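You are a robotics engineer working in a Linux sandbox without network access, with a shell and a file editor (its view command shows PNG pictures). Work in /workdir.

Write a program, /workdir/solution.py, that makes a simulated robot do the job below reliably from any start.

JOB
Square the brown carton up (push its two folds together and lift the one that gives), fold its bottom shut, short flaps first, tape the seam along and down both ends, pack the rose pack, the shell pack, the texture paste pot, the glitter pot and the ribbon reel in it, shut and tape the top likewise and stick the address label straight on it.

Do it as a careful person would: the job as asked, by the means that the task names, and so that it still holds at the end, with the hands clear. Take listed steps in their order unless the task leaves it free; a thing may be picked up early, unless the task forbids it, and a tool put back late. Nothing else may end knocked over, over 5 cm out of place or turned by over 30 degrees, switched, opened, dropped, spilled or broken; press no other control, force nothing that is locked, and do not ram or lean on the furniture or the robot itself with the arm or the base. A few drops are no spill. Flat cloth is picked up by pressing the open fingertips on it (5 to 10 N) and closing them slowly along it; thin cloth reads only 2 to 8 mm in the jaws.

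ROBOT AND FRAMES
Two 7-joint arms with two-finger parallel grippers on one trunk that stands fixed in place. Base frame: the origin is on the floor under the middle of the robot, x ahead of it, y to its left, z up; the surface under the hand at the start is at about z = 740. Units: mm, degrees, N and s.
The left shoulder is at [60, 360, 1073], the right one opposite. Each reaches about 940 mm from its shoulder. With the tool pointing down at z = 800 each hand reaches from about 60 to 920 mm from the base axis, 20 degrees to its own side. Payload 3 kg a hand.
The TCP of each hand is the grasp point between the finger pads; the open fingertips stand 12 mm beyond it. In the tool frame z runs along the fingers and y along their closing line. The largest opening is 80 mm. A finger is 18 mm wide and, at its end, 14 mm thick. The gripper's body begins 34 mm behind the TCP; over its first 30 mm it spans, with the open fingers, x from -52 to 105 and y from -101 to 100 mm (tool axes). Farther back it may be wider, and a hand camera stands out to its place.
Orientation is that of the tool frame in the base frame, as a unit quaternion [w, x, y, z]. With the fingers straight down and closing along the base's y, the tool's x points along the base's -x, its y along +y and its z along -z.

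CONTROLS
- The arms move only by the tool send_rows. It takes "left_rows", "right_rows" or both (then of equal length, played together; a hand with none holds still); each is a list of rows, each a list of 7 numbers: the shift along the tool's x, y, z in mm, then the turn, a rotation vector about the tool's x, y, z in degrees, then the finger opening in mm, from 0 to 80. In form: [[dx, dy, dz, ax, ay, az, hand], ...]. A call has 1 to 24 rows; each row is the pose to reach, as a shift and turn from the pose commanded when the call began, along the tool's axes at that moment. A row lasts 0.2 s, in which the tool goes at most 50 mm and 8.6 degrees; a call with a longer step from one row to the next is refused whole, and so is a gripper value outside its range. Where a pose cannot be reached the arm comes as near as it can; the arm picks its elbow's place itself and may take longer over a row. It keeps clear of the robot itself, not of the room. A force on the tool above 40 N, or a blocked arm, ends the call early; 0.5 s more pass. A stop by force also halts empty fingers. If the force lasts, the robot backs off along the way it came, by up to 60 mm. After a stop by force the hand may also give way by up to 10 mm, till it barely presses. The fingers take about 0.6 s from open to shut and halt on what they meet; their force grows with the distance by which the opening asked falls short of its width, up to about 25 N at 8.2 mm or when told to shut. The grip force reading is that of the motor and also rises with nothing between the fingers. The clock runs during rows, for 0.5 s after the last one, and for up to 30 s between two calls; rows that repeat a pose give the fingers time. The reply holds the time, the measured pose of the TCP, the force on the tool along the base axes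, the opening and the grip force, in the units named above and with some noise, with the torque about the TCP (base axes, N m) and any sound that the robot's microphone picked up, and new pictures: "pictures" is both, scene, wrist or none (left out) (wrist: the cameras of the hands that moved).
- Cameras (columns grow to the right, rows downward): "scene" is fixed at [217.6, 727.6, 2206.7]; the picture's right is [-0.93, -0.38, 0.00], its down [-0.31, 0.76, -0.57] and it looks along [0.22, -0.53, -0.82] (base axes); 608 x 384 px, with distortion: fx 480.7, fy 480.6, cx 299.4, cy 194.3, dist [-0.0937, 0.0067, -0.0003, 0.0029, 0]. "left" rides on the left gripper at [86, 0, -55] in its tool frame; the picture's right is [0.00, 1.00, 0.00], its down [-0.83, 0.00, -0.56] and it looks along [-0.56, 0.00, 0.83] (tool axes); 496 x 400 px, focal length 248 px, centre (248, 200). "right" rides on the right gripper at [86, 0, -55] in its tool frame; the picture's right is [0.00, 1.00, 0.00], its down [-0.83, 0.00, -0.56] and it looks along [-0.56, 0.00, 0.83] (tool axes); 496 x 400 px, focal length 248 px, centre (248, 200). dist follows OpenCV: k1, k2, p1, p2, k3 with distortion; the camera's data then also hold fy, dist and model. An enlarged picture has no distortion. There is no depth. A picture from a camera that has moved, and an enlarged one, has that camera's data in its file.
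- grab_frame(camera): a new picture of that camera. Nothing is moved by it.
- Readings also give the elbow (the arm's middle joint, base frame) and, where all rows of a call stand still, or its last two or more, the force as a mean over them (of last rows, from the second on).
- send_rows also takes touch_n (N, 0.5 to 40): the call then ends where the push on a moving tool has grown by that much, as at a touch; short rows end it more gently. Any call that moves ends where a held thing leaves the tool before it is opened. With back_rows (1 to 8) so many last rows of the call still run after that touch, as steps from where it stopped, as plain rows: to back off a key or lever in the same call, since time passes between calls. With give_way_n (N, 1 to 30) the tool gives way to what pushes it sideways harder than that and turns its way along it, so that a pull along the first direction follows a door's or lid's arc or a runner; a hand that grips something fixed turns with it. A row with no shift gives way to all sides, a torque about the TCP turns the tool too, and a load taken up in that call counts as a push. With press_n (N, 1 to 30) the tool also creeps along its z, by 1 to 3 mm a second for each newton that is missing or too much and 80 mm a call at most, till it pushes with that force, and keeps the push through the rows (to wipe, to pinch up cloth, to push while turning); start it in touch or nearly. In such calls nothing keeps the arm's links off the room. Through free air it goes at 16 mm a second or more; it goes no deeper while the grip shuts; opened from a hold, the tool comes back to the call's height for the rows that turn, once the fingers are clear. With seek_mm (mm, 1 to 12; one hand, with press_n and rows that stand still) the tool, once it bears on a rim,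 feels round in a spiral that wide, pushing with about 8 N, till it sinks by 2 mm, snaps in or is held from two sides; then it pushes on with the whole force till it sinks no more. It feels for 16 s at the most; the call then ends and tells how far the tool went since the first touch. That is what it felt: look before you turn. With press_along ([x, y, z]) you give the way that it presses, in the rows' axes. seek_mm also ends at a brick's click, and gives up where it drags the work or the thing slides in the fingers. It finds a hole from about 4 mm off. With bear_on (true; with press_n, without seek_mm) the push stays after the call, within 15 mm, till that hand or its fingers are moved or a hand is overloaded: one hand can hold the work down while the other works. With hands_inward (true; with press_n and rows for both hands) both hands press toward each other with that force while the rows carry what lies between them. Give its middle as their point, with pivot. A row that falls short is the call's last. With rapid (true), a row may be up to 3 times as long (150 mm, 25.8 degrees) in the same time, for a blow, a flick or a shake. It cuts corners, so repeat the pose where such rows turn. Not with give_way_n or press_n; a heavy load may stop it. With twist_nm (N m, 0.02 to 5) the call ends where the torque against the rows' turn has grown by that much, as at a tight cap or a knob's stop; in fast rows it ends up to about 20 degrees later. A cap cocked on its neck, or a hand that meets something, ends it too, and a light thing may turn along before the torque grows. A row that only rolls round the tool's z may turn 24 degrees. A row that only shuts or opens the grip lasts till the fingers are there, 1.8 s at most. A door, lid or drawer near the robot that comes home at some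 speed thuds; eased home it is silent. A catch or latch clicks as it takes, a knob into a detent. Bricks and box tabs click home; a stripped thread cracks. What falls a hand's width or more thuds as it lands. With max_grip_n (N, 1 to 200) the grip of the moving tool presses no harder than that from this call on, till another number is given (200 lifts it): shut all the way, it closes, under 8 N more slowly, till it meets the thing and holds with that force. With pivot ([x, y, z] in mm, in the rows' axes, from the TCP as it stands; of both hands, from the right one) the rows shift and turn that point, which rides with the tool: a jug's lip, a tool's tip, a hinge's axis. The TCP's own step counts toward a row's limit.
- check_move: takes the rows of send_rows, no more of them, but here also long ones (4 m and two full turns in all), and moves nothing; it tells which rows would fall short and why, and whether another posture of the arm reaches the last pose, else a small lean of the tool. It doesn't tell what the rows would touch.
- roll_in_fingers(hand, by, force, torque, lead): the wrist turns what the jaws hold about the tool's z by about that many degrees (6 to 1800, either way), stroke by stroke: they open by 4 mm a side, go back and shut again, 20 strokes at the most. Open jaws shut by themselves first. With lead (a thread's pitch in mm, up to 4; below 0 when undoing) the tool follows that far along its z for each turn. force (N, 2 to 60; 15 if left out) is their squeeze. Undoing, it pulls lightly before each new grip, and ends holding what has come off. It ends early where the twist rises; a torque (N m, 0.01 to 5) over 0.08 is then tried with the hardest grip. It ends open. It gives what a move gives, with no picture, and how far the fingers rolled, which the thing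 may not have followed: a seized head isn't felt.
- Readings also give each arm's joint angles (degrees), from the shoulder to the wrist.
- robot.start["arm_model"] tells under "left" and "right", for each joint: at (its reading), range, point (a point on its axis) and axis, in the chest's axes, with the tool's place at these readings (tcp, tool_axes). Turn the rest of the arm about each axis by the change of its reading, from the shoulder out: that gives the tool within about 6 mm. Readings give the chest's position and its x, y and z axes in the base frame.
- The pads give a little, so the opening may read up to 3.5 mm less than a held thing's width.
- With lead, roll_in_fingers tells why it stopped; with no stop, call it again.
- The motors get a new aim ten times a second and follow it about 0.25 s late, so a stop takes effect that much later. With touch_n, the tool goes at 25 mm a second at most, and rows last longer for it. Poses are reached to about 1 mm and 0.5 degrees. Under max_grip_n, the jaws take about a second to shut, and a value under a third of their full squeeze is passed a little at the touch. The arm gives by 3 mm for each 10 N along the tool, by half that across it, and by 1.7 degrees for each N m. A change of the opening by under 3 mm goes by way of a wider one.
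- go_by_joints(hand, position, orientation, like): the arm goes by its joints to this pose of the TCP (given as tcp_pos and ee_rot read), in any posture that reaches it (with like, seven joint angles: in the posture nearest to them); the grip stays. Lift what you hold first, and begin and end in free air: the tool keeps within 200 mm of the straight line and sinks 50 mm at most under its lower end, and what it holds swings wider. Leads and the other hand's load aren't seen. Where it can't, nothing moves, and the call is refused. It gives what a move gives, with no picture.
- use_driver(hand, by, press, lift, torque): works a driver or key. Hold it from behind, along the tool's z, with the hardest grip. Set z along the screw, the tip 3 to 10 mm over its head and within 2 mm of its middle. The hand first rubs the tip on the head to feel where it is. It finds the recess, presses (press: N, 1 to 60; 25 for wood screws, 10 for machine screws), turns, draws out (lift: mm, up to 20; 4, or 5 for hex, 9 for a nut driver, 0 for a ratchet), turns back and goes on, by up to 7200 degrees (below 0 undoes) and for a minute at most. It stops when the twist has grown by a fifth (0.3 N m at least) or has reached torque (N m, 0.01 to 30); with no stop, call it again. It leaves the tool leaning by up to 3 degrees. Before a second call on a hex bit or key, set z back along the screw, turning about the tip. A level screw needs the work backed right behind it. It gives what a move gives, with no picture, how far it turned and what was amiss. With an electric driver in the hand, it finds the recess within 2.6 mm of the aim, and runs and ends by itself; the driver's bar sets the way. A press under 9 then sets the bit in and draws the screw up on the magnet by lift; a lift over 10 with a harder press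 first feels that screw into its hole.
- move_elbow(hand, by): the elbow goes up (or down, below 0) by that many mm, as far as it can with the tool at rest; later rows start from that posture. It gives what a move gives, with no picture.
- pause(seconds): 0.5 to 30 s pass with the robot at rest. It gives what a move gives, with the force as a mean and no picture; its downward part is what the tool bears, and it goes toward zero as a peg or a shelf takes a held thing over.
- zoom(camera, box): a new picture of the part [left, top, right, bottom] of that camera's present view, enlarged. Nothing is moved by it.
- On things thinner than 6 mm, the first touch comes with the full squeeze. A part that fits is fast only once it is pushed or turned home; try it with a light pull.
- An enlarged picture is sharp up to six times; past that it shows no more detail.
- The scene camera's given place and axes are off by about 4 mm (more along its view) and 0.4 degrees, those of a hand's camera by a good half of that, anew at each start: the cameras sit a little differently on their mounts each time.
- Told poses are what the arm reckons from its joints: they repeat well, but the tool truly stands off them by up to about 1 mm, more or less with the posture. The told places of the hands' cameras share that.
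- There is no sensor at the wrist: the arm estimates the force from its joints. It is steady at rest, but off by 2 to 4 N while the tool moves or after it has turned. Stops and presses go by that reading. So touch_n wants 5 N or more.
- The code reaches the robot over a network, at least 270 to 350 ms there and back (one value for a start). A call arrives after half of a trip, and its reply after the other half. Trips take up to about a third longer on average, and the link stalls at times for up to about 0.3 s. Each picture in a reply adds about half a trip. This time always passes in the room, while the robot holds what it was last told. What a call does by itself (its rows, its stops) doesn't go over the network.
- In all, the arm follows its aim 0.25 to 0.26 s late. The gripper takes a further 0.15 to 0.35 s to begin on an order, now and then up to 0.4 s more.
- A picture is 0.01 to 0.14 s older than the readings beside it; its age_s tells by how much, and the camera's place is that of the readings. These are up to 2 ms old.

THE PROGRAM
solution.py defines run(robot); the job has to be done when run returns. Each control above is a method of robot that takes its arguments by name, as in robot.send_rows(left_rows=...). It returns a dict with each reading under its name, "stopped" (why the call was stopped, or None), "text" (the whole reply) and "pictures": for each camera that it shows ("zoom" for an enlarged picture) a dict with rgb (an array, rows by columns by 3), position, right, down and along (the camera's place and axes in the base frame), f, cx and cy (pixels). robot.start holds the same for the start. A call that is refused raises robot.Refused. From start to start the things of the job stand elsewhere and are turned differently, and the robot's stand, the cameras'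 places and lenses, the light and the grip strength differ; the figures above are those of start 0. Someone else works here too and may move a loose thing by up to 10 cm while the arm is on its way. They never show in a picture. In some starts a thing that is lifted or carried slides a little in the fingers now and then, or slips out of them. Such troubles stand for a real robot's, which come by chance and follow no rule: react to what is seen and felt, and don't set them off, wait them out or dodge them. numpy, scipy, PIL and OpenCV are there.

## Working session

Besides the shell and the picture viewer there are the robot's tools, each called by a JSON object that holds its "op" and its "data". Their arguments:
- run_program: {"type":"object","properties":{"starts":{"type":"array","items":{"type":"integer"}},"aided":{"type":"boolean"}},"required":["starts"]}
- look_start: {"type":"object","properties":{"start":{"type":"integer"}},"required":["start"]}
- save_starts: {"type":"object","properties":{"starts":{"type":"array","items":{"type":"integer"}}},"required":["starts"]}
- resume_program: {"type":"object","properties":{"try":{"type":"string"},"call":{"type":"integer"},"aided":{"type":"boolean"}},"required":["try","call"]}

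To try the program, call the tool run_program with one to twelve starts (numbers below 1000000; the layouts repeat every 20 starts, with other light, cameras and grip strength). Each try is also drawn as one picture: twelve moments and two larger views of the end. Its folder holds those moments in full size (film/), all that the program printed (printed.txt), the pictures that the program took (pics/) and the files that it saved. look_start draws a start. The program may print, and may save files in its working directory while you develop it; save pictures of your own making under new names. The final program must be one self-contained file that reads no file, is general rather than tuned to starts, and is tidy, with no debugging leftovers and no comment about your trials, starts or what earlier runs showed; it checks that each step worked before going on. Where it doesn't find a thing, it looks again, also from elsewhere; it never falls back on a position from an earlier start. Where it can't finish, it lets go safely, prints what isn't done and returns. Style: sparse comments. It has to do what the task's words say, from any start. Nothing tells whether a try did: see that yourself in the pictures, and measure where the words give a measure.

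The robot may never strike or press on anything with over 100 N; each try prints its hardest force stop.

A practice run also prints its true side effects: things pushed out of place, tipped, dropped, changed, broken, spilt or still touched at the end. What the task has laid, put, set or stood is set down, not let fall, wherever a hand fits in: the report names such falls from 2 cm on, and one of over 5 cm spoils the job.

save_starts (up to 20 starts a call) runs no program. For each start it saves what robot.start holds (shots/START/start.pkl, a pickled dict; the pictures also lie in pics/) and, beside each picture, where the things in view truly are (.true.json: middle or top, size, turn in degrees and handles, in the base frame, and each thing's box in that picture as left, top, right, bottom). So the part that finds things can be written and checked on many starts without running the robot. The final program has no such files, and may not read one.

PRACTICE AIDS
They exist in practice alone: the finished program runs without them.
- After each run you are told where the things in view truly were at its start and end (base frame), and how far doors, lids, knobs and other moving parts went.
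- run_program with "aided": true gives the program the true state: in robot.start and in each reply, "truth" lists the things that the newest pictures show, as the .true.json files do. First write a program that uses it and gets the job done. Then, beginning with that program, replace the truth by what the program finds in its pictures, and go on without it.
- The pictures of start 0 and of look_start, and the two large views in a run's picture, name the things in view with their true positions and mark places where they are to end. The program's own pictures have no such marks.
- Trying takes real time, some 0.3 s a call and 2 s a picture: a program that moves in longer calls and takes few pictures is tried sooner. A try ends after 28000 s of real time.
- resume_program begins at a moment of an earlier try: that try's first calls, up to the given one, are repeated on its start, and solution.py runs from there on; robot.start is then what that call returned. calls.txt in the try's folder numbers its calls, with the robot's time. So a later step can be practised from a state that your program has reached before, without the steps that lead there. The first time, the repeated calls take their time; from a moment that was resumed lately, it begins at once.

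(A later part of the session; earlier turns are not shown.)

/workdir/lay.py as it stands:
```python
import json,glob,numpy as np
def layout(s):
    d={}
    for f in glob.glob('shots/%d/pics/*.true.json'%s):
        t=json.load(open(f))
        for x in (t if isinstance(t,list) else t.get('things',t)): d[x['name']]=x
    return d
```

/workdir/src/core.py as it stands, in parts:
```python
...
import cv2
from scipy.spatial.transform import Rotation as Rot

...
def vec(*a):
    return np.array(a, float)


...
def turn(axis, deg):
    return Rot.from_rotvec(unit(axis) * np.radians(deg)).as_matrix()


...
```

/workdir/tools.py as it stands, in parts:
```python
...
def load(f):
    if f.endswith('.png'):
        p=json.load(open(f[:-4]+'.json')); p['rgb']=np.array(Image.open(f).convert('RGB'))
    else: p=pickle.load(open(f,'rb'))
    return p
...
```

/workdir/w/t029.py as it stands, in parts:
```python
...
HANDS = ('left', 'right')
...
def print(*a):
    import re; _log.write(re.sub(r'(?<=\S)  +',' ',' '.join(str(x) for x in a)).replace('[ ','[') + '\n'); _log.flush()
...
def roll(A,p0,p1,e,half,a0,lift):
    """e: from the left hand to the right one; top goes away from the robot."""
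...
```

View /workdir/w/a.png

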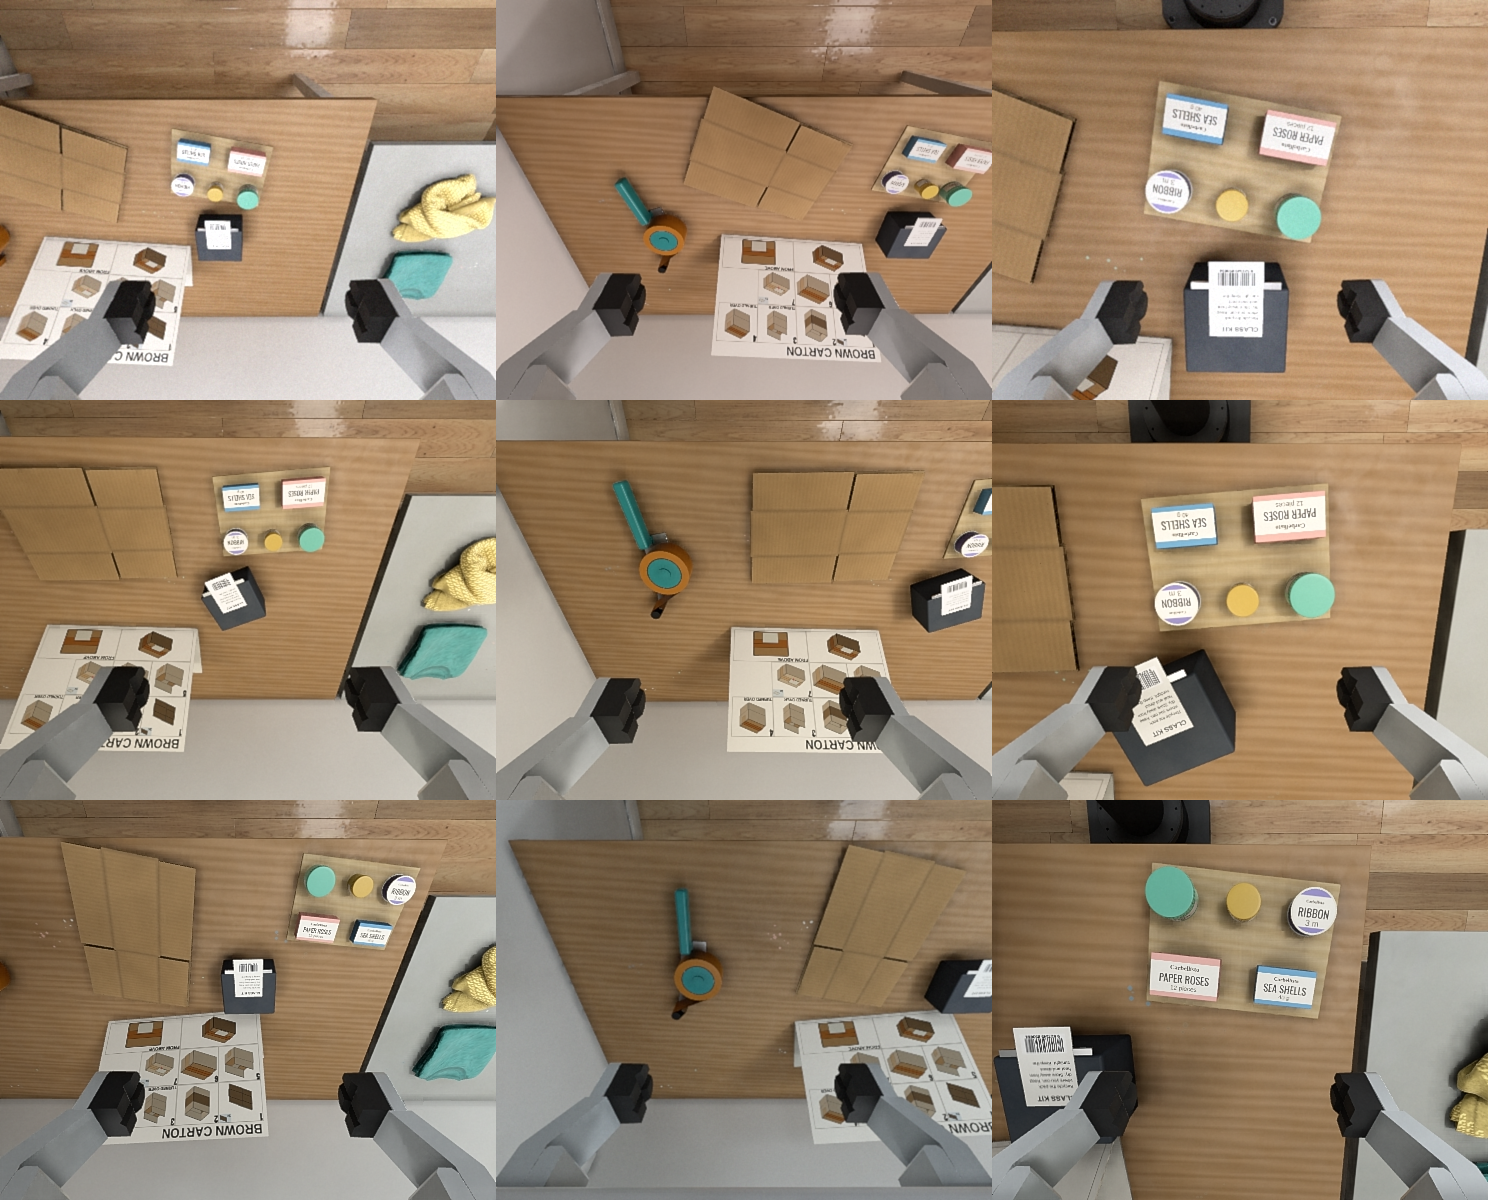

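```bash
cd /workdir; cat > w/t.py <<'E'
from tools import *
from lay import layout
exec(open('src/core.py').read())
np.set_printoptions(precision=2)
def samp(p,P):
    d=P-np.array(p['position']); z=d@p['along']
    u=p['cx']+p['f']*(d@p['right'])/z; v=p['cy']+p['f']*(d@p['down'])/z
    ok=(u>0)&(u<495)&(v>0)&(v<399)
    L=np.log(np.asarray(p['rgb'])[v[ok].astype(int),u[ok].astype(int)]+8.)
    if not ok.any(): return np.full(3,np.nan)
    return np.median(np.c_[L[:,1],L[:,0]-L[:,1],L[:,2]-L[:,1]],0)
def pts(t,ra,rb,z=None):
    a=turn(Z,t['yaw'])@X; b=np.cross(Z,a); A,B=np.meshgrid(np.linspace(*ra,12),np.linspace(*rb,12))
    c=vec(*t['centre'][:2],z or t['foot_top_z'][1]); return c+A.reshape(-1,1)*a+B.reshape(-1,1)*b
from collections import defaultdict
S=defaultdict(list)
def tab(p):
    L=np.log(np.asarray(p['rgb'])[:260].reshape(-1,3)+8.); F=np.c_[L[:,1],L[:,0]-L[:,1],L[:,2]-L[:,1]]
    return np.median(F[(F[:,1]>.12)&(F[:,2]<-.15)],0)
for s in range(20):
    L=layout(s); a0,a1,b0=[load('sv/%s_%d.pkl'%(k,s)) for k in ('a0','a1','b0')]
    t=tab(b0); S['table'].append(t); S['a0-b0'].append(tab(a0)-t); S['a1'].append(tab(a1))
    for n,k,ra,rb in (('rose pack','w',(-35,35),(-12,12)),('rose pack','e',(-35,35),(20,23)),('shell pack','e',(-30,30),(17,20)),('texture paste pot','',(-12,12),(-12,12)),('glitter pot','',(-8,8),(-8,8)),('ribbon reel','w',(-15,15),(-8,8)),('ribbon reel','e',(-5,5),(18,21)),('address label','',(-25,25),(-40,40)),('label feeder','',(38,52),(-10,40)),('order board','',(-100,100),(-5,5))):
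        if n in L: S[n+k].append(samp(b0,pts(L[n],ra,rb))-t)
    if 'teal tape gun' in L:
        g=dict(L['teal tape gun']); g['centre']=g['handles'][0]; t=tab(a1)
        for k,ra,rb,z in (('handle',(-40,50),(-4,4),785),('hub',(115,145),(12,42),796),('roll',(125,137),(68,74),794)): S[k].append(samp(a1,pts(g,ra,rb,z))-t)
for k,v in S.items(): print(k,np.nanmin(v,0),np.nanmedian(v,0),np.nanmax(v,0))
E
python3 - < w/t.py
```

```text
table [ 4.76  0.13 -0.4 ] [ 4.89  0.2  -0.31] [ 5.11  0.29 -0.24]
a0-b0 [-0.17  0.   -0.03] [-0.03  0.01 -0.02] [ 0.13  0.02 -0.  ]
a1 [ 4.61  0.19 -0.42] [ 4.83  0.23 -0.35] [ 4.96  0.27 -0.29]
rose packw [ 0.46 -0.23  0.25] [ 0.59 -0.2   0.28] [ 0.69 -0.13  0.34]
rose packe [-0.17 -0.08  0.1 ] [ 0.39 -0.    0.24] [0.48 0.05 0.27]
shell packe [-0.13 -0.56  0.3 ] [ 0.31 -0.51  0.45] [ 0.48 -0.28  0.48]
texture paste pot [ 0.24 -0.72  0.14] [ 0.43 -0.65  0.17] [ 0.5  -0.56  0.2 ]
glitter pot [ 0.18 -0.09 -0.43] [ 0.35 -0.05 -0.31] [ 0.41 -0.02 -0.19]
ribbon reelw [ 0.44 -0.22  0.25] [ 0.56 -0.2   0.27] [ 0.67 -0.16  0.33]
ribbon reele [ 0.03 -0.2   0.25] [ 0.19 -0.16  0.56] [ 0.58 -0.13  0.62]
address label [-1.26 -0.24  0.25] [ 0.54 -0.2   0.27] [ 0.69 -0.18  0.32]
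label feeder [-0.66 -0.28  0.3 ] [-0.48 -0.25  0.33] [-0.04 -0.22  0.36]
order board [ 0.18 -0.1   0.03] [ 0.21 -0.08  0.03] [ 0.28 -0.07  0.06]
handle [ 0.07 -1.1   0.31] [ 0.07 -1.1   0.31] [ 0.07 -1.1   0.31]
hub [ 0.06 -1.11  0.31] [ 0.06 -1.11  0.31] [ 0.06 -1.11  0.31]
roll [-0.07  0.2  -0.6 ] [-0.07  0.2  -0.6 ] [-0.07  0.2  -0.6 ]
```

```bash
cd /workdir; cat > src/see.py <<'E'

TABLE = 740.0
LENS = vec(86, 0, -55)

# Colours as (red - green, blue - green) in log units, relative to the table's wood.
WHITE, PINK, BLUE, PURPLE = vec(-.20, .28), vec(0, .24), vec(-.51, .45), vec(-.16, .56)
MINT, YELLOW = vec(-.65, .17), vec(-.05, -.31)


def heading(deg):
    return turn(Z, deg) @ X


def azimuth(v):
    return float(np.degrees(np.arctan2(v[1], v[0])))


def wrap(deg, period=360):
    return (deg + period / 2) % period - period / 2


def disc(r):
    return cv2.getStructuringElement(cv2.MORPH_ELLIPSE, (2 * int(r) + 1,) * 2)


class Shot:
    """A hand camera's picture as brightness and two colour differences, all relative to the wood."""

    def __init__(self, pic, opening, wood=None):
        self.eye = np.array(pic['position'], float)
        self.axes = np.array([pic['right'], pic['down'], pic['along']], float)
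        self.f, self.centre = pic['f'], vec(pic['cx'], pic['cy']) - 0.5
        r, g, b = np.log(np.asarray(pic['rgb'], np.float32) + 8).transpose(2, 0, 1)
        tone = np.dstack([g, r - g, b - g])
        hidden = np.zeros(g.shape, np.uint8)
        for s in (-1, 1):
            u = 1.08 * opening - 3
            finger = [(u, 272), (1.2 * u + 52, 272), (1.5 * u + 125, 345), (1.8 * u + 150, 400), (u + 20, 400), (u, 350)]
            cv2.fillPoly(hidden, [np.int32([(self.centre[0] + s * x, y) for x, y in finger])], 1)
        soft = cv2.blur(tone, (5, 5))[hidden == 0]
        brown = soft[(soft[:, 1] - soft[:, 2] > 0.3) & (np.abs(soft[:, 1] + soft[:, 2] + 0.1) < 0.2)]
        base = np.median(brown if len(brown) > 500 else soft, axis=0)
        self.wood = base[1:] if wood is None else wood
        self.tone = tone - np.float32([base[0], *self.wood])
        self.tone[hidden > 0] = np.nan

    def at(self, points):
        """The tones seen at these points (rows x columns x 3); nan where they are out of sight."""
        d = (points - self.eye) @ self.axes.T
        uv = np.float32(self.centre + self.f * d[..., :2] / np.maximum(d[..., 2:], 1))
        return cv2.remap(self.tone, uv[..., 0], uv[..., 1], cv2.INTER_LINEAR, borderValue=(np.nan,) * 3)


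class Plan:
    """A shot laid out on the level plane at height z."""

    def __init__(self, shot, z, low=(200, -950), high=(1100, 600), step=2.0):
        self.low, self.step, self.z = np.array(low[:2], float), step, z
        x, y = np.meshgrid(np.arange(low[0], high[0], step), np.arange(low[1], high[1], step))
        self.points = np.dstack([x, y, np.full_like(x, z)])
        tone = shot.at(self.points)
        self.seen = np.isfinite(tone[..., 0])
        self.tone = np.nan_to_num(tone)
        self.light, self.red, self.blue = self.tone.transpose(2, 0, 1)

    def like(self, colour, within):
        return np.hypot(self.red - colour[0], self.blue - colour[1]) < within

    def patches(self, mask, close=0, clean=0, least=100):
        """(middle, long side, short side, heading of the long side, mask) of each patch."""
        mask = cv2.morphologyEx(np.uint8(mask), cv2.MORPH_CLOSE, disc(close / self.step))
        cv2.drawContours(mask, cv2.findContours(mask, cv2.RETR_EXTERNAL, cv2.CHAIN_APPROX_SIMPLE)[0], -1, 1, -1)
        mask = cv2.morphologyEx(mask, cv2.MORPH_OPEN, disc(clean / self.step))
        for rim in cv2.findContours(mask, cv2.RETR_EXTERNAL, cv2.CHAIN_APPROX_SIMPLE)[0]:
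            if cv2.contourArea(rim) * self.step ** 2 >= least:
                mid, (w, h), deg = cv2.minAreaRect(rim)
                yield (vec(*(self.low + self.step * np.array(mid)), self.z), self.step * max(w, h), self.step * min(w, h),
                       deg + 90 * (h > w), cv2.drawContours(np.zeros_like(mask), [rim], 0, 1, -1))


def cardness(tone):
    """From -1 on the wood and on all else to 1 on brown card."""
    green, warm = -tone[..., 1] - tone[..., 2], tone[..., 1] - tone[..., 2]
    return np.clip(np.minimum((green - 0.025) / 0.02, (warm + 0.08) / 0.03), -1, 1)
E
cat > offv.py <<'E'
from tools import *
from lay import layout
import time
for f in ('core','kin','see'): exec(open('src/%s.py'%f).read())
np.set_printoptions(precision=1,suppress=True,linewidth=200)
def shots(s): return [Shot(load('sv/%s_%d.pkl'%(k,s)),80) for k in ('a0','a1')]
def u8(a,lo,hi): return np.uint8(np.clip((np.nan_to_num(a)-lo)/(hi-lo),0,1)*255)
def sheet(ims,c,name='w/a.png'):
    ims=list(ims); ims+=[ims[0]*0]*(-len(ims)%c)
    Image.fromarray(np.vstack([np.hstack(ims[i:i+c]) for i in range(0,len(ims),c)])).save(name)
E
python3 - <<'E'
exec(open('offv.py').read())
ims=[]
for s in range(20):
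    P=Plan(shots(s)[1],745,(250,-900),(1000,300),4.)
    t=cv2.GaussianBlur(P.tone,(0,0),1)
    ims.append(np.dstack([u8(cardness(t),-1,1),u8(P.light,-.6,.6),u8(-t[...,1]-t[...,2],-.06,.06)]).transpose(1,0,2)[::-1,::-1])
sheet(ims,5)
E
```

```text
(no output)
```

View /workdir/w/a.png

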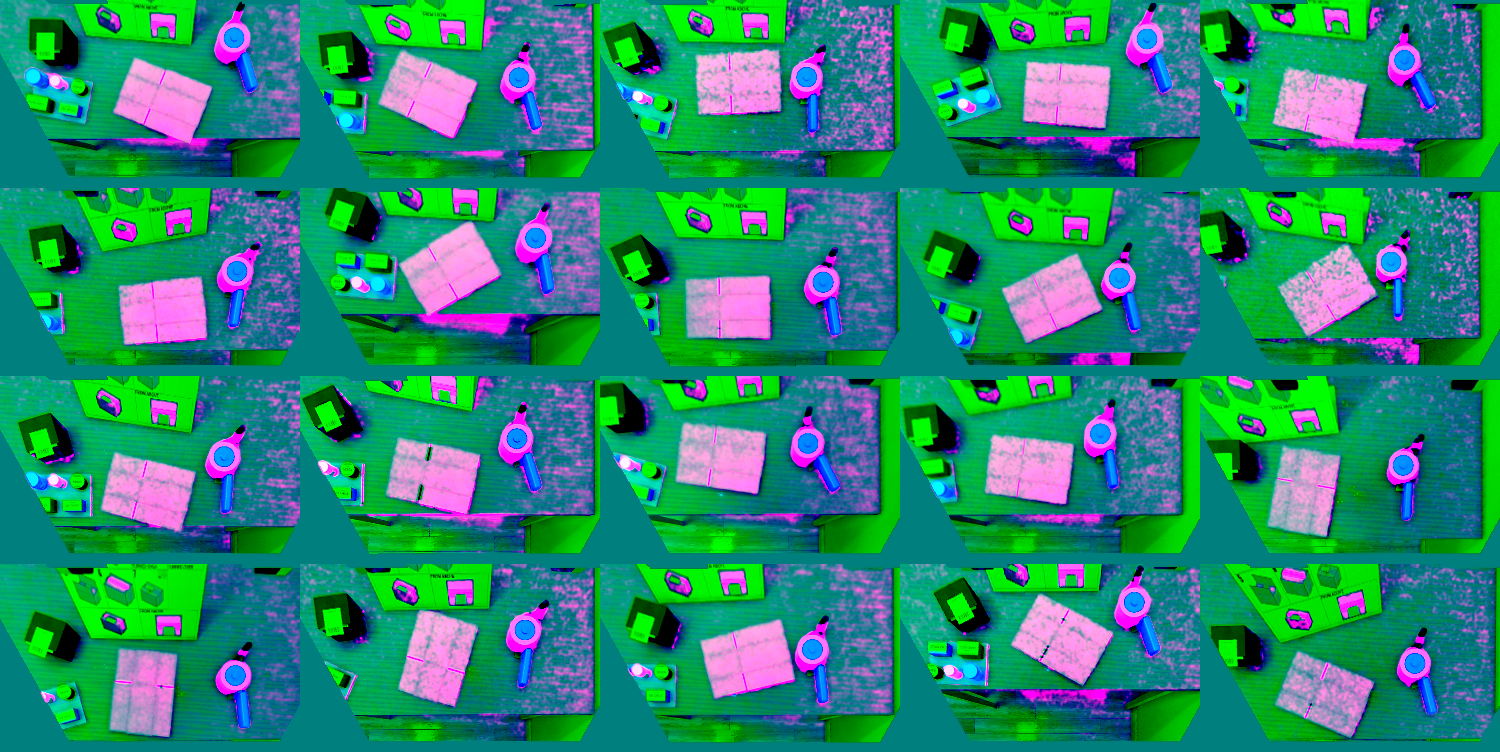

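```bash
cd /workdir; python3 - <<'E'
s=open('src/see.py').read()
s=s[:s.index('def cardness')]+'''def cardness(tone):
    """About 1 on brown card, which is a shade greener than the wood, and about 0 on all else."""
    green, warm = -tone[..., 1] - tone[..., 2], tone[..., 1] - tone[..., 2]
    return np.clip(green / 0.05, -0.4, 1.6) * np.clip((warm + 0.2) / 0.1, 0, 1)


def spot_card(shot, z, size, near, within):
    """The rough middle and heading of a level rectangle of card, and how well it stands out."""
    step = 4.0
    r = int(np.hypot(*size) / 2 / step) + 6
    plan = Plan(shot, z, near - within - r * step, near + within + r * step, step / 2)
    card = cv2.resize(cardness(cv2.blur(plan.tone, (3, 3))), None, fx=0.5, fy=0.5, interpolation=cv2.INTER_AREA)
    x, y = np.meshgrid(*[np.arange(-r, r + 1) * step] * 2)
    best = (-1,)
    for deg in range(0, 180, 3):
        c, s, _ = heading(deg)
        out = np.maximum(np.abs(x * c + y * s) - size[0] / 2, np.abs(y * c - x * s) - size[1] / 2)
        inner, outer = (out < 0) & (out > -18), (out > 0) & (out < 18)
        fit = cv2.matchTemplate(card, np.float32(inner / inner.sum() - outer / outer.sum()), cv2.TM_CCORR)
        _, score, _, at = cv2.minMaxLoc(fit)
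        if score > best[0]:
            best = score, vec(*(plan.low + step * (np.array(at) + r + 0.25)), z), deg
    return best


def edge_pair(shot, mid, deg, length, gap, reach=10.0, slack=3.0, swing=5.0):
    """Two parallel card edges, gap apart and about deg in heading: their sideways shift, heading, gap and strength."""
    along, across = heading(deg), heading(deg + 90)
    pixel = np.linalg.norm(shot.eye - mid) / shot.f
    s = np.linspace(-length / 2, length / 2, 60)
    pad = int(2 * (slack + 8 * pixel))
    t = np.arange(-int(2 * reach) - pad, int(2 * reach) + pad + 1) / 2
    best = (-np.inf,)
    for lean in np.arange(-swing, swing + 0.1, 0.5):
        sides = []
        for side in (-1, 1):
            offset = side * gap / 2 / np.cos(np.radians(lean)) + t + s[:, None] * np.tan(np.radians(lean))
            tone = shot.at(mid + s[:, None, None] * along + offset[..., None] * across)
            hue = -side * gaussian_filter1d(cardness(tone), 4 * pixel, order=1) * 10 * pixel
            light = gaussian_filter1d(tone[..., 0], 1.4 * pixel, order=1) * 3.5 * pixel
            light = np.abs(np.nan_to_num(light).reshape(5, 12, -1).mean(axis=1))
            sides.append(np.nan_to_num(hue).mean(axis=0) + 0.6 * (light / (light + 0.08)).mean(axis=0))
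        for d in range(-int(2 * slack), int(2 * slack) + 1):
            one, other = np.roll(sides[0], d)[pad:-pad], np.roll(sides[1], -d)[pad:-pad]
            both = one + other - 0.15 * (d / 2 / slack) ** 2
            k = np.argmax(both)
            if both[k] > best[0]:
                best = both[k], t[pad + k], deg + lean, gap + d, min(one[k], other[k])
    return best[1:]


def find_flat(shot, near, within):
    """The flat carton's middle and its heading from the left fold to the right one."""
    score, mid, deg = spot_card(shot, TABLE + 8, (343, 241), near, within)
    if score < 0.35:
        return None
    shift, lean, _, _ = edge_pair(shot, mid, deg, 320, 241)
    mid = mid + shift * heading(deg + 90)
    shift, deg, _, _ = edge_pair(shot, mid, lean - 90, 220, 343, swing=2)
    mid, deg = mid + shift * heading(lean), deg + 90
    s, t = np.meshgrid(np.arange(18, 44), np.r_[-112:-58:2, 58:112:2])
    slots = [np.nan_to_num(shot.at(mid - s[..., None] * heading(d) + t[..., None] * heading(d + 90))[..., 0])
             for d in (deg, deg + 180)]
    depth = [np.mean(np.median(v, axis=1) - v.min(axis=1)) for v in slots]
    return (mid, wrap(deg + 180 * np.argmax(depth))) if abs(depth[0] - depth[1]) > 0.08 else None


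def find_gun(shot):
    """The middle of the tape roll and the heading from the handle to the head."""
    def teal(z):
        plan = Plan(shot, z, step=1.5)
        return list(plan.patches((plan.red < -0.6) & (plan.blue > 0.05), close=3, clean=4, least=1200))

    for hub, long, short, *_ in teal(TABLE + 55):
        if 62 < short and long < 84:
            for mid, long, short, deg, _ in teal(TABLE + 38):
                deg += 180 * ((hub - mid) @ heading(deg) < 0)
                if long > 85 and short < 50 and np.linalg.norm((hub - 122 * heading(deg) - 27 * heading(deg + 90) - mid)[:2]) < 30:
                    return hub, wrap(deg)
    return None


def find_front(shots):
    """The x of the table's front edge."""
    rises = []
    for shot in shots:
        plan = Plan(shot, TABLE, (200, -700), (640, 300))
        light = np.where(plan.seen, plan.light, np.nan)
        rises.append(np.abs(light[:, 3:] - light[:, :-3]))
    rise = np.ma.median(np.ma.masked_invalid(np.vstack(rises)), axis=0).filled(0)
    return rise
'''
open('src/see.py','w').write(s)
s=open('src/core.py').read()
open('src/core.py','w').write(s.replace("from scipy.spatial","from scipy.ndimage import gaussian_filter1d\nfrom scipy.spatial",1))
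E
python3 - <<'E'
exec(open('offv.py').read())
for s in range(20):
    S=shots(s); L=layout(s); t0=time.time()
    f=find_flat(S[1],vec(650,-250,0),300); g=find_gun(S[1]); r=find_front(S)
    out='%2d'%s
    i=L['brown carton inside']; e=heading(i['yaw']); c=vec(*i['top'])+45*np.cross(Z,e)+70*e
    out+=' flat %s %.1f'%((f[0]-c)@np.c_[e,np.cross(Z,e)],wrap(f[1]-i['yaw'])) if f else ' NOFLAT'
    out+=' gun %s %.0f'%(g[0][:2].round(),g[1]) if g else ' NOGUN'
    pk=[k for k in range(2,len(r)-2) if r[k]==r[k-2:k+3].max() and r[k]>.055]
    print(out,[x['now'] for k,x in L.items() if k.endswith('left wall')],' '.join('%d:%.0f'%(203+2*k,100*r[k]) for k in pk))
E
```

```text
 0 flat [ 6.4 -0.6] 1.0 gun [ 801. -616.] 17 [2.0] 293:8 301:8 307:6 355:7 361:13 401:8 415:9 447:48
 1 flat [ 3.5 -2.9] 0.0 gun [ 656. -562.] 15 [2.0] 335:6 365:6 375:9 393:28 411:6 421:6 447:6 467:6 481:6
 2 flat [ 1.4 -4.4] -0.5 gun [ 658. -517.] 1 [] 293:7 333:6 339:7 365:6 377:10 397:43 409:6 421:6 449:6 471:7 477:7 485:6 523:6 529:6 541:8 553:7 621:6
 3 flat [0.1 2.4] 0.5 gun [ 796. -664.] 19 [2.0] 295:18 301:15 319:6 331:6 359:9 365:10 389:6 403:8 415:6 421:7 431:7 447:66 453:68 475:6 491:6 501:6
 4 flat [ 6.3 -2.8] 0.5 gun [ 720. -509.] 27 [2.0] 295:10 301:11 317:6 355:6 401:9 411:6 423:7 429:7 447:51
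 5 flat [ 4.5 -1.9] 0.0 gun [ 636. -627.] -9 [2.0] 323:9 351:21 365:7 371:7 377:7 393:6 563:6
 6 flat [ 0.9 -3.5] -0.5 gun [ 756. -622.] 11 [2.0] 293:6 317:10 323:11 383:7 411:6 425:8 441:9 447:7 453:7 465:10 499:54 519:6 571:6
 7 flat [ 5.8 -0.3] 0.0 gun [ 596. -576.] 11 [2.0] 317:6 345:20 351:11 361:6 369:6 387:9 395:13 463:6 471:8 567:8 573:8
 8 flat [-4.4 -9.5] 0.5 gun [ 611. -563.] 14 [2.0] 315:12 341:15 351:10 361:6 375:6 383:6 391:6
 9 flat [-2.7 -4.7] -1.5 gun [ 670. -460.] 2 [2.0] 293:8 335:8 341:6 363:6 379:9 391:20 401:35 411:6 475:6
10 flat [2.4 1.1] 0.5 gun [ 646. -580.] -1 [2.0] 297:6 343:8 369:7 381:9 401:57 415:6 437:7 445:7 609:6
11 flat [ 2.4 -4.3] 0.5 gun [ 710. -554.] 18 [2.0] 301:12 319:7 357:8 363:8 389:6 403:9 431:8 449:51 463:6 469:6 487:6 515:6
12 flat [-5.6 -1.8] -1.0 gun [ 693. -522.] 28 [2.0] 295:10 305:8 355:6 361:8 389:6 401:9 415:6 421:6 429:7 447:46 463:6 499:6 523:7 531:7 547:6
13 flat [ 4.8 -2.6] 1.0 gun [ 728. -494.] 9 [2.0] 303:6 319:6 361:9 403:8 415:7 421:6 447:42 489:6 497:7
14 flat [0.4 6.7] 1.0 gun [ 614. -504.] -2 [2.0] 313:8 319:8 345:19 361:6 369:6 557:6 573:6 581:6 591:7
15 flat [1.7 0.7] -0.5 gun [ 534. -621.] 6 [2.0] 297:23 309:6 315:7
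16 flat [-1.9  0. ] 0.0 gun [ 698. -583.] -8 [2.0] 335:8 341:8 369:7 379:9 401:57 413:6 419:6 445:6 579:6
17 flat [-2.  -4.9] 0.0 gun [ 628. -538.] 7 [2.0] 339:9 367:6 379:8 399:35 431:6 441:6 449:6 469:6 483:6 491:6 499:6
18 flat [1.2 2. ] 0.5 gun [ 799. -617.] 20 [2.0] 321:15 327:13 341:6 381:9 413:6 425:8 441:7 447:6 453:8 467:10 483:6 501:56 523:6 551:6
19 flat [3.1 2.8] -0.5 gun [ 578. -547.] 15 [2.0] 297:17 311:6 323:6
```

```bash
cd /workdir; python3 - <<'E'
exec(open('offv.py').read())
ims=[]
for s in (0,8,9,12,14,7):
    st=pickle.load(open('shots/%d/start.pkl'%s,'rb'))
    im=np.maximum(np.asarray(st['pictures']['right']['rgb']),np.asarray(load('sv/a1_%d.pkl'%s)['rgb']))
    ims.append(cv2.resize(im[255:365,80:175],None,fx=2.6,fy=2.6,interpolation=cv2.INTER_CUBIC))
sheet(ims,6)
E
```

```text
(no output)
```

View /workdir/w/a.png

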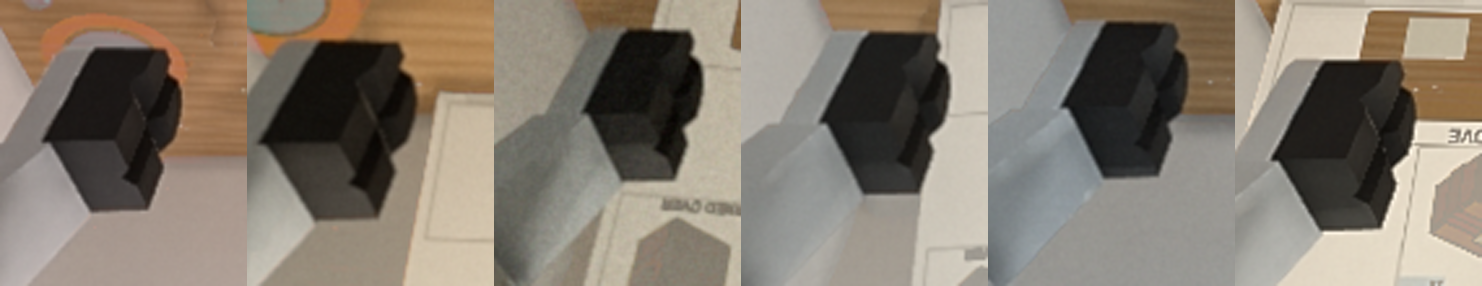

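```bash
cd /workdir; python3 - <<'E'
s=open('src/see.py').read()
s=s.replace('''    return rise
''','''    return 203.0 + 2 * np.argmax(rise)


def find_top(shot, name, near, within):
    """The middle of a thing's top face and the heading of its long side."""
    colour, length, width, height = TOPS[name]
    plan = Plan(shot, TABLE + height, near - within, near + within, 1.0 if within > 200 else 0.5)
    tinted = plan.like(colour, 0.15) & ((plan.light < -0.1) == (name == 'address label'))
    lid = name.endswith('pot')
    face = tinted if lid else plan.like(WHITE, 0.11)
    found = []
    for mid, long, short, deg, mask in plan.patches(face & (plan.light > 0.05), close=3, clean=7, least=500):
        ring = cv2.dilate(mask, disc(6 / plan.step)) > cv2.erode(mask, disc(8 / plan.step))
        misfit = abs(long - length) + abs(short - width)
        if misfit < 22 and tinted[ring].mean() > 0.06:
            found.append((misfit, mid, deg, long, short))
    return min(found, key=lambda f: f[0])[1:] if found else None
''')
s=s.replace('''MINT, YELLOW = vec(-.65, .17), vec(-.05, -.31)
''','''MINT, YELLOW, SLATE = vec(-.65, .17), vec(-.05, -.31), vec(-.25, .33)

# Telling colour, sides of the plain part of the top, and its height over the table.
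TOPS = {'rose pack': (PINK, 80, 37, 36), 'shell pack': (BLUE, 70, 33, 32), 'texture paste pot': (MINT, 52, 52, 46),
        'glitter pot': (YELLOW, 38, 38, 44), 'ribbon reel': (PURPLE, 52, 52, 32), 'address label': (SLATE, 90, 60, 75)}
''')
s=s.replace('''class Shot:''','''def lens_offset(pics):
    """How far a hand camera sits off its told place, in its own axes, from where it sees the open finger pads."""
    grey = np.max([np.asarray(p['rgb'], np.float32).max(axis=2) for p in pics], axis=0)
    f, cx, cy = (pics[0][k] for k in ('f', 'cx', 'cy'))
    rays = []
    for s in (-1, 1):
        u, v = int(cx + s * f * PAD[0] / PAD[2]) - 45, int(cy + f * PAD[1] / PAD[2]) - 55
        part = cv2.GaussianBlur(grey[v:v + 110, u:u + 90], (0, 0), 0.8)
        dark = np.median(part[45:65, 37:53])
        mask = cv2.morphologyEx(np.uint8(part < dark + 0.45 * (np.median(part) - dark)), cv2.MORPH_OPEN, disc(2))
        rims = cv2.findContours(mask, cv2.RETR_EXTERNAL, cv2.CHAIN_APPROX_NONE)[0]
        m = cv2.moments(max(rims, key=cv2.contourArea)) if rims else {'m00': 0}
        if not 1500 < m['m00'] * (248 / f) ** 2 < 2900:
            return None
        rays.append(vec((u + 0.5 + m['m10'] / m['m00'] - cx) / f, (v + 0.5 + m['m01'] / m['m00'] - cy) / f, 1))
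    if abs(rays[0][1] - rays[1][1]) > 0.015:
        return None
    return PAD * vec(0, 1, 1) - (rays[0] + rays[1]) * PAD[0] / (rays[1][0] - rays[0][0])


class Shot:''')
s=s.replace("LENS = vec(86, 0, -55)\n","LENS = vec(86, 0, -55)\nPAD = vec(45, 38, 95)\n")
s=s.replace("def __init__(self, pic, opening, wood=None):\n        self.eye = np.array(pic['position'], float)\n","def __init__(self, pic, opening, offset, wood=None):\n").replace("        self.f, self.centre","        self.eye = np.array(pic['position'], float) + offset @ self.axes\n        self.f, self.centre")
open('src/see.py','w').write(s)
s=open('offv.py').read()
s=s.replace("def shots(s): return [Shot(load('sv/%s_%d.pkl'%(k,s)),80) for k in ('a0','a1')]",'''def offs(s):
    st=pickle.load(open('shots/%d/start.pkl'%s,'rb'))
    return [lens_offset([st['pictures'][h],load('sv/%s_%d.pkl'%(k,s))]) for h,k in zip(HANDS,('a0','a1'))]
def shots(s,w=1):
    o=offs(s); return [Shot(load('sv/%s_%d.pkl'%(k,s)),80,w*o[i]) for k,i in (('a0',0),('a1',1),('b0',0))]''')
open('offv.py','w').write(s)
E
python3 - <<'E'
exec(open('offv.py').read())
O=[o for s in range(20) for o in offs(s)]; print(sum(o is None for o in O)); O=np.array([o for o in O if o is not None]); print(O.mean(0),O.std(0),abs(O-O.mean(0)).max(0))
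PAD[1:]-=O.mean(0)[1:]; print(PAD, {round(load('sv/a0_%d.pkl'%s)['f']) for s in range(20)})
for w in (0,1):
    E=[];G={n:[] for n in TOPS}
    for s in range(20):
        S=shots(s,w); L=layout(s)
        f=find_flat(S[1],vec(650,-250,0),300)
        i=L['brown carton inside']; e=heading(i['yaw']); c=vec(*i['top'])+45*np.cross(Z,e)+70*e
        E.append([*(f[0]-c)[:2],wrap(f[1]-i['yaw'])])
        for n in TOPS:
            if n not in L: continue
            r=find_top(S[2],n,vec(*L[n]['centre']),110)
            if r is None: print(s,n,'missed') if w else 0
            else: G[n].append([*(r[0]-L[n]['centre'])[:2],wrap(r[1]-L[n]['yaw'],90),r[2],r[3]])
    print(w,'flat',np.mean(E,0),np.std(E,0))
    for n in TOPS: print('  ',n,np.mean(G[n],0),np.std(G[n],0)) if w or 'rose' in n else 0
print([(s,n) for s in range(20) for n in TOPS if find_top(shots(s)[0],n,vec(600,150,0),350) is None])
E
```

```text
2
[ 0.1 -0.6  0.7] [1.3 1.2 3.3] [2.9 2.9 7. ]
[45.  38.6 94.3] {248}Traceback (most recent call last):
  File "<stdin>", line 7, in <module>
  File "<string>", line 10, in shots
TypeError: unsupported operand type(s) for *: 'int' and 'NoneType'
```

```bash
cd /workdir; sed -i 's/PAD = vec(45, 38, 95)/PAD = vec(45, 38.6, 94.3)/' src/see.py; sed -i 's/w\*o\[i\])/w*(o[i] if o[i] is not None else 0*X))/' offv.py; cat > w/t.py <<'E'
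exec(open('offv.py').read())
print([(s,i) for s in range(20) for i,o in enumerate(offs(s)) if o is None])
for w in (0,1):
    E=[];G={n:[] for n in TOPS}
    for s in range(20):
        S=shots(s,w); L=layout(s)
        f=find_flat(S[1],vec(650,-250,0),300)
        i=L['brown carton inside']; e=heading(i['yaw']); c=vec(*i['top'])+45*np.cross(Z,e)+70*e
        E.append([*(f[0]-c)[:2],wrap(f[1]-i['yaw'])])
        for n in TOPS:
            if n not in L: continue
            r=find_top(S[2],n,vec(*L[n]['centre']),110)
            if r is None: print(s,n,'missed',end='; ') if w else 0
            else: G[n].append([*(r[0]-L[n]['centre'])[:2],wrap(r[1]-L[n]['yaw'],90),r[2],r[3]])
    print(w,'flat',np.mean(E,0),np.std(E,0))
    for n in TOPS: print('  ',n,np.median(G[n],0),np.std(G[n],0)) if w or 'rose' in n else 0
print([(s,n[:5]) for s in range(20) for S in [shots(s)[0]] for n in TOPS if find_top(S,n,vec(600,150,0),350) is None])
E
python3 - < w/t.py
```

```text
[(8, 1), (16, 0)]
0 flat [-2.5 -2.1  0.1] [2.9 2.9 0.7]
   rose pack [ 0.1  0.1 -0.3 81.  37.1] [2.7 2.  0.5 0.9 2.3]
5 address label missed; 7 address label missed; 9 address label missed; 16 address label missed; 19 address label missed; 1 flat [-2.6 -2.1  0.2] [3.1 2.3 0.6]
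   rose pack [ 0.1  0.1 -0.3 80.4 37. ] [1.5 1.1 0.4 0.5 2.4]
   shell pack [-0.3  0.3 -0.1 70.8 38.3] [3.9 1.5 0.7 0.5 3.1]
   texture paste pot [  0.1  -0.5 -14.   50.   48.9] [ 0.9  1.1 23.   0.6  1.1]
   glitter pot [-0.5 -0.   2.  37.  35.5] [ 1.2  1.7 17.4  0.4  2. ]
   ribbon reel [  0.    0.2 -20.5  53.2  52.2] [ 1.4  1.5 30.2  2.2  0.6]
   address label [ 1.1  0.  -0.1 92.4 66.7] [1.1 1.1 1.  0.8 1.9]
[(0, 'ribbo'), (1, 'ribbo'), (3, 'glitt'), (3, 'ribbo'), (4, 'ribbo'), (6, 'glitt'), (6, 'ribbo'), (7, 'ribbo'), (9, 'ribbo'), (10, 'glitt'), (11, 'ribbo'), (12, 'ribbo'), (13, 'ribbo'), (14, 'glitt'), (18, 'shell'), (18, 'textu'), (18, 'glitt'), (18, 'ribbo'), (19, 'glitt')]
```

```bash
cd /workdir; cat >> src/see.py <<'E'


class Bench:
    """How much room the table leaves between the things on it."""

    def __init__(self, shots, flat):
        self.front = find_front(shots)
        plans = [Plan(shot, TABLE, step=4.0) for shot in shots]
        self.plan = plans[0]
        d = self.plan.points - flat[0]
        free = (np.abs(d @ heading(flat[1])) < 178) & (np.abs(d @ heading(flat[1] + 90)) < 128)
        free |= self.plan.points[..., 0] < self.front + 8
        grey = False
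        for plan in plans:
            light, red, blue = cv2.blur(plan.tone, (3, 3)).transpose(2, 0, 1)
            board = (red + blue < -0.025) & (red - blue < -0.07)
            free |= plan.seen & (np.hypot(red, blue) < 0.14) & (light > -0.8) & ~board
            grey |= plan.like(WHITE, 0.15) | ~plan.seen
        self.room = [4 * cv2.distanceTransform(1 - cv2.morphologyEx(np.uint8(m), cv2.MORPH_OPEN, disc(r)), cv2.DIST_L2, 5)
                     for m, r in ((~free, 2), (cv2.morphologyEx(np.uint8(grey & ~free), cv2.MORPH_CLOSE, disc(2)), 9))]

    def clear(self, mids, deg, points, tall=False):
        """For each middle, the least distance from these points about it to a thing, or to a tall one."""
        at = np.reshape(mids, (-1, 1, 2)) + np.array(points) @ turn(Z, deg)[:2, :2].T
        room = self.room[tall]
        i, j = np.clip(np.int32((at - self.plan.low) / 4 + 0.5), 0, np.array(room.shape[::-1]) - 1).transpose(2, 0, 1)
        return room[j, i].min(axis=1)


def field(a0, a1, b0, b1):
    return [(a, b) for a in np.linspace(a0, a1, int((a1 - a0) / 25) + 2) for b in np.linspace(b0, b1, int((b1 - b0) / 25) + 2)]
E
cat > w/t.py <<'E'
exec(open('offv.py').read())
ims=[];BS=[]
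for s in range(20):
    S=shots(s); f=find_flat(S[1],vec(650,-250,0),300); B=Bench(S[:2],f); BS.append((B.__dict__|{'plan':B.plan.low},f,find_gun(S[1])))
    M=np.array([(x,y) for x in np.arange(max(B.front+75,430),720,10) for y in np.arange(-480,-100,8)])
    res=[]
    for deg in range(-115,-64,5):
        ok=M[:,0]-B.front>62*abs(heading(deg)[1])+np.max(heading(deg)[0]*vec(200,-60))
        c=np.minimum(B.clear(M,deg,field(-172,172,-121,121)+field(-292,-172,-24,24)+field(172,215,-101,101)+field(215,240,-16,16)),B.clear(M,deg,field(-240,-172,-101,101),True))*ok
        k=np.argmax(c); res.append((min(c[k],25)-abs(deg+90)*.2,c[k],deg,M[k]))
    r=max(res,key=lambda r:r[0]); print(s,B.front,'sq %.0f %d %s'%r[1:],end=' | ' if s%3<2 else '\n')
    im=np.dstack([u8(B.room[0],0,4),u8(B.room[1],0,4),u8(B.plan.points[...,0]-B.front,0,4)]).copy()
    for p in field(-172,172,-121,121)+field(-292,-172,-24,24): cv2.circle(im,tuple(np.int32((r[3]+turn(Z,r[2])[:2,:2]@p-B.plan.low)/4)),1,(200,100,0),-1)
    ims.append(im[:,:200].transpose(1,0,2)[::-1,::-1][:,50:])
sheet(ims,4); pickle.dump(BS,open('w/benches.pkl','wb'))
E
python3 - < w/t.py
```

```text
0 447.0 sq 67 -90 [ 522. -408.] | 1 397.0 sq 45 -90 [ 472. -288.] | 2 397.0 sq 26 -90 [ 672. -200.]
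3 449.0 sq 74 -90 [ 524. -456.] | 4 447.0 sq 66 -90 [ 522. -224.] | 5 351.0 sq 72 -90 [ 430 -304]
6 499.0 sq 32 -95 [ 574. -400.] | 7 345.0 sq 54 -90 [ 430 -272] | 8 315.0 sq 29 -90 [ 430 -320]
9 397.0 sq 82 -90 [ 472. -160.] | 10 401.0 sq 26 -110 [ 566. -288.] | 11 449.0 sq 51 -90 [ 524. -280.]
12 449.0 sq 34 -90 [ 524. -264.] | 13 447.0 sq 44 -90 [ 522. -256.] | 14 345.0 sq 76 -90 [ 430 -192]
15 295.0 sq 26 -90 [ 460 -328] | 16 401.0 sq 82 -90 [ 476. -264.] | 17 397.0 sq 26 -100 [ 472. -304.]
18 499.0 sq 60 -90 [ 574. -392.] | 19 297.0 sq 70 -90 [ 430 -216] | 
```

View /workdir/w/a.png

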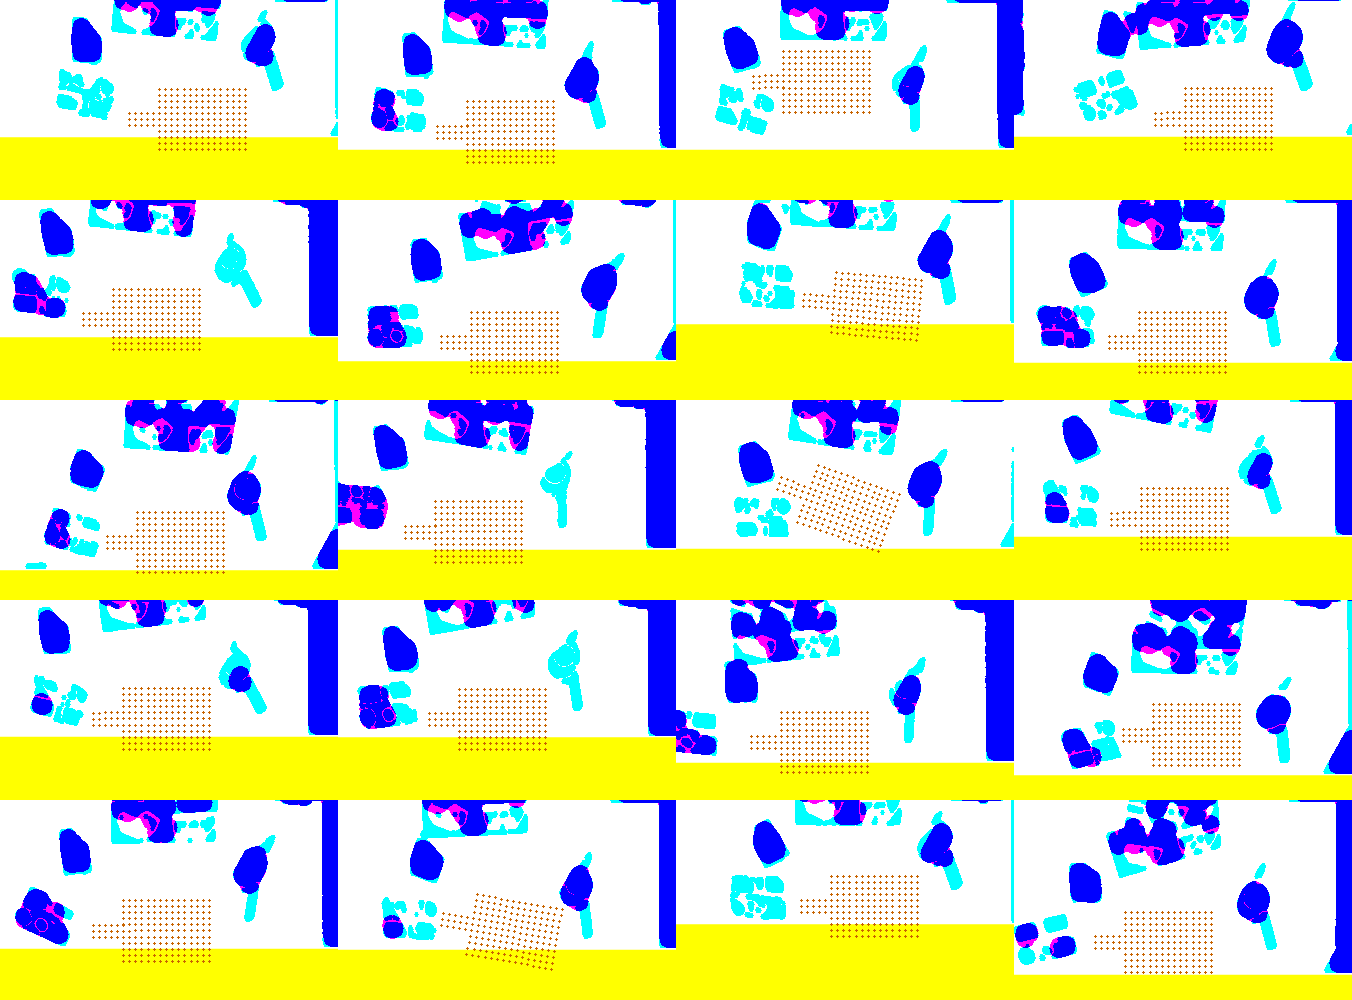

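```bash
cd /workdir; for r in 009 010; do cat runs/${r}_start5/log.txt 2>/dev/null || cat runs/${r}_start5/printed.txt; done | sed -E 's/ [a-z]{2}f=-?[0-9]+//g; s/ +/ /g; s/ w[0-9.]+//g; s/\| carton inside.*//' | cut -c1-130 | head -44
```

```text
 t=9 | l p[485.6 -165.8 753.1] F[0.7 1.4 -0.6] | r p[522.1 -525.7 759.7] F[0.6 -1.5 1. ]
 t=11 | l p[486.4 -160.5 753. ] F[-1.6 14.6 4.1] | r p[520.8 -519.1 760.9] F[3.8 -18.5 0.2]
 t=13 | l p[486.4 -160.2 753. ] F[-1.7 14.3 3.4] | r p[520.4 -518.8 767.4] F[2.8 -16.2 -0.1]
 kw=174 lw=6 
 t=15 | l p[486.4 -160.4 753. ] F[-1.5 14.6 3.5] | r p[520.6 -518.1 776.8] F[1.8 -12.7 0.6]
 kw=171 lw=9 
 t=17 | l p[486.3 -161.8 753.3] F[0.2 10.9 1.7] | r p[520.7 -518.5 788.1] F[-0.1 -11.2 1.3]
 kw=170 lw=10 
 t=20 | l p[486.3 -161.4 753.5] F[-1.4 12.3 1.9] | r p[520.5 -513.2 816.9] F[1. -9.5 0.8]
 kw=166 lw=14 
 t=23 | l p[485.6 -163.4 753.9] F[-1.7 6.4 0.7] | r p[517.6 -482.9 854.1] F[0.3 -4.4 1.6]
 kw=133 lw=47 
 t=27 | l p[485.9 -162.6 754.5] F[-1.1 8.9 1.1] | r p[512.3 -434. 884.7] F[-0.8 -11.5 3.5]
 kw=108 lw=72
 t=30 | l p[485.4 -163.6 754.6] F[-0.8 7.7 -0.1] | r p[507. -389.4 890.1] F[1.4 -6.8 0. ]
 kw=70 lw=110 rw=110 
 kw=70 lw=110 rw=110 | carton [500.0, -325.0, 746.0] y-85.0 t0 
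 t=35 | l p[485.9 -165.3 754.5] F[0.6 0.9 -0.7] | r p[520.3 -519.4 889.3] F[0.4 -1. 0.2]
 kw=124 lw=56 rw=56 | carton [500.0, -316.0, 742.0] y-84.0 t0 
 kw=124 lw=56 rw=56 | carton [500.0, -316.0, 742.0] y-84.0 t0 
 t=53 | l p[487.7 -199. 757. ] F[-0.1 0.1 -1.3] q[25 55 26 102 -19 9 -28] | r p[522.2 -530. 878.5] F[0.3 0.3 4.1] q[-37 32 1 110 4
 t=58 | l p[487.9 -197.7 756.9] F[0.6 6.2 0.8] | r p[514.3 -441.9 877. ] F[-0.6 -4.4 19.7]
 kw=104 lw=76 rw=76 | carton [500.0, -313.0, 742.0] y-84.0 t0 
 t=62 | l p[468. -17.4 860.6] F[0.3 0.5 -2.1] | r p[513.7 -439.8 874.2] F[-4.4 -1.9 17.6]
 kw=104 lw=76 rw=76 | carton [500.0, -313.0, 742.0] y-84.0 t0 
 t=65 | r p[511.3 -415.1 880.3] F[-0.2 -2.4 15.3]
 kw=93 lw=87 rw=87 | carton [500.0, -312.0, 742.0] y-84.0 t0 
 note: stopped in row 8 (right hand): the held thing left the tool; the commanded pose is now the measured one
 t=68 | r p[507.5 -370.4 879.4] F[0.4 0.7 5.2]
 kw=74 lw=106 rw=106 | carton [500.0, -310.0, 742.0] y-84.0 t0 
 t=71 | r p[501.7 -331.2 853.6] F[-0.3 0.9 3.9]
 kw=48 lw=132 rw=132 | carton [499.0, -321.0, 742.0] y-84.0 t0 
 note: stopped in row 5 (right hand): the force on the tool passed its limit at 43 N (the readings are from after the stop); the c
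 t=73 | r p[503.1 -321.5 850.5] F[-1.5 2.7 5.7]
 kw=45 lw=135 rw=135 | carton [501.0, -316.0, 742.0] y-84.0 t0 
 t=76 | r p[505.1 -358.6 873.3] F[-0.2 3.1 3.6]
 t=80 | r p[514.8 -455.3 922.9] F[-1. 2.5 2.9]
 kw=94 lw=86 rw=86 | carton [499.0, -317.0, 742.0] y-84.0 t0 
 t=91 | l p[480.4 115.1 1120.3] F[0.1 -0.6 1.4] q[-73 47 81 143 87 78 25] | r p[479.9 -118.5 1097.9] F[-0.3 2.4 2.2] q[-13 -16 40 
```

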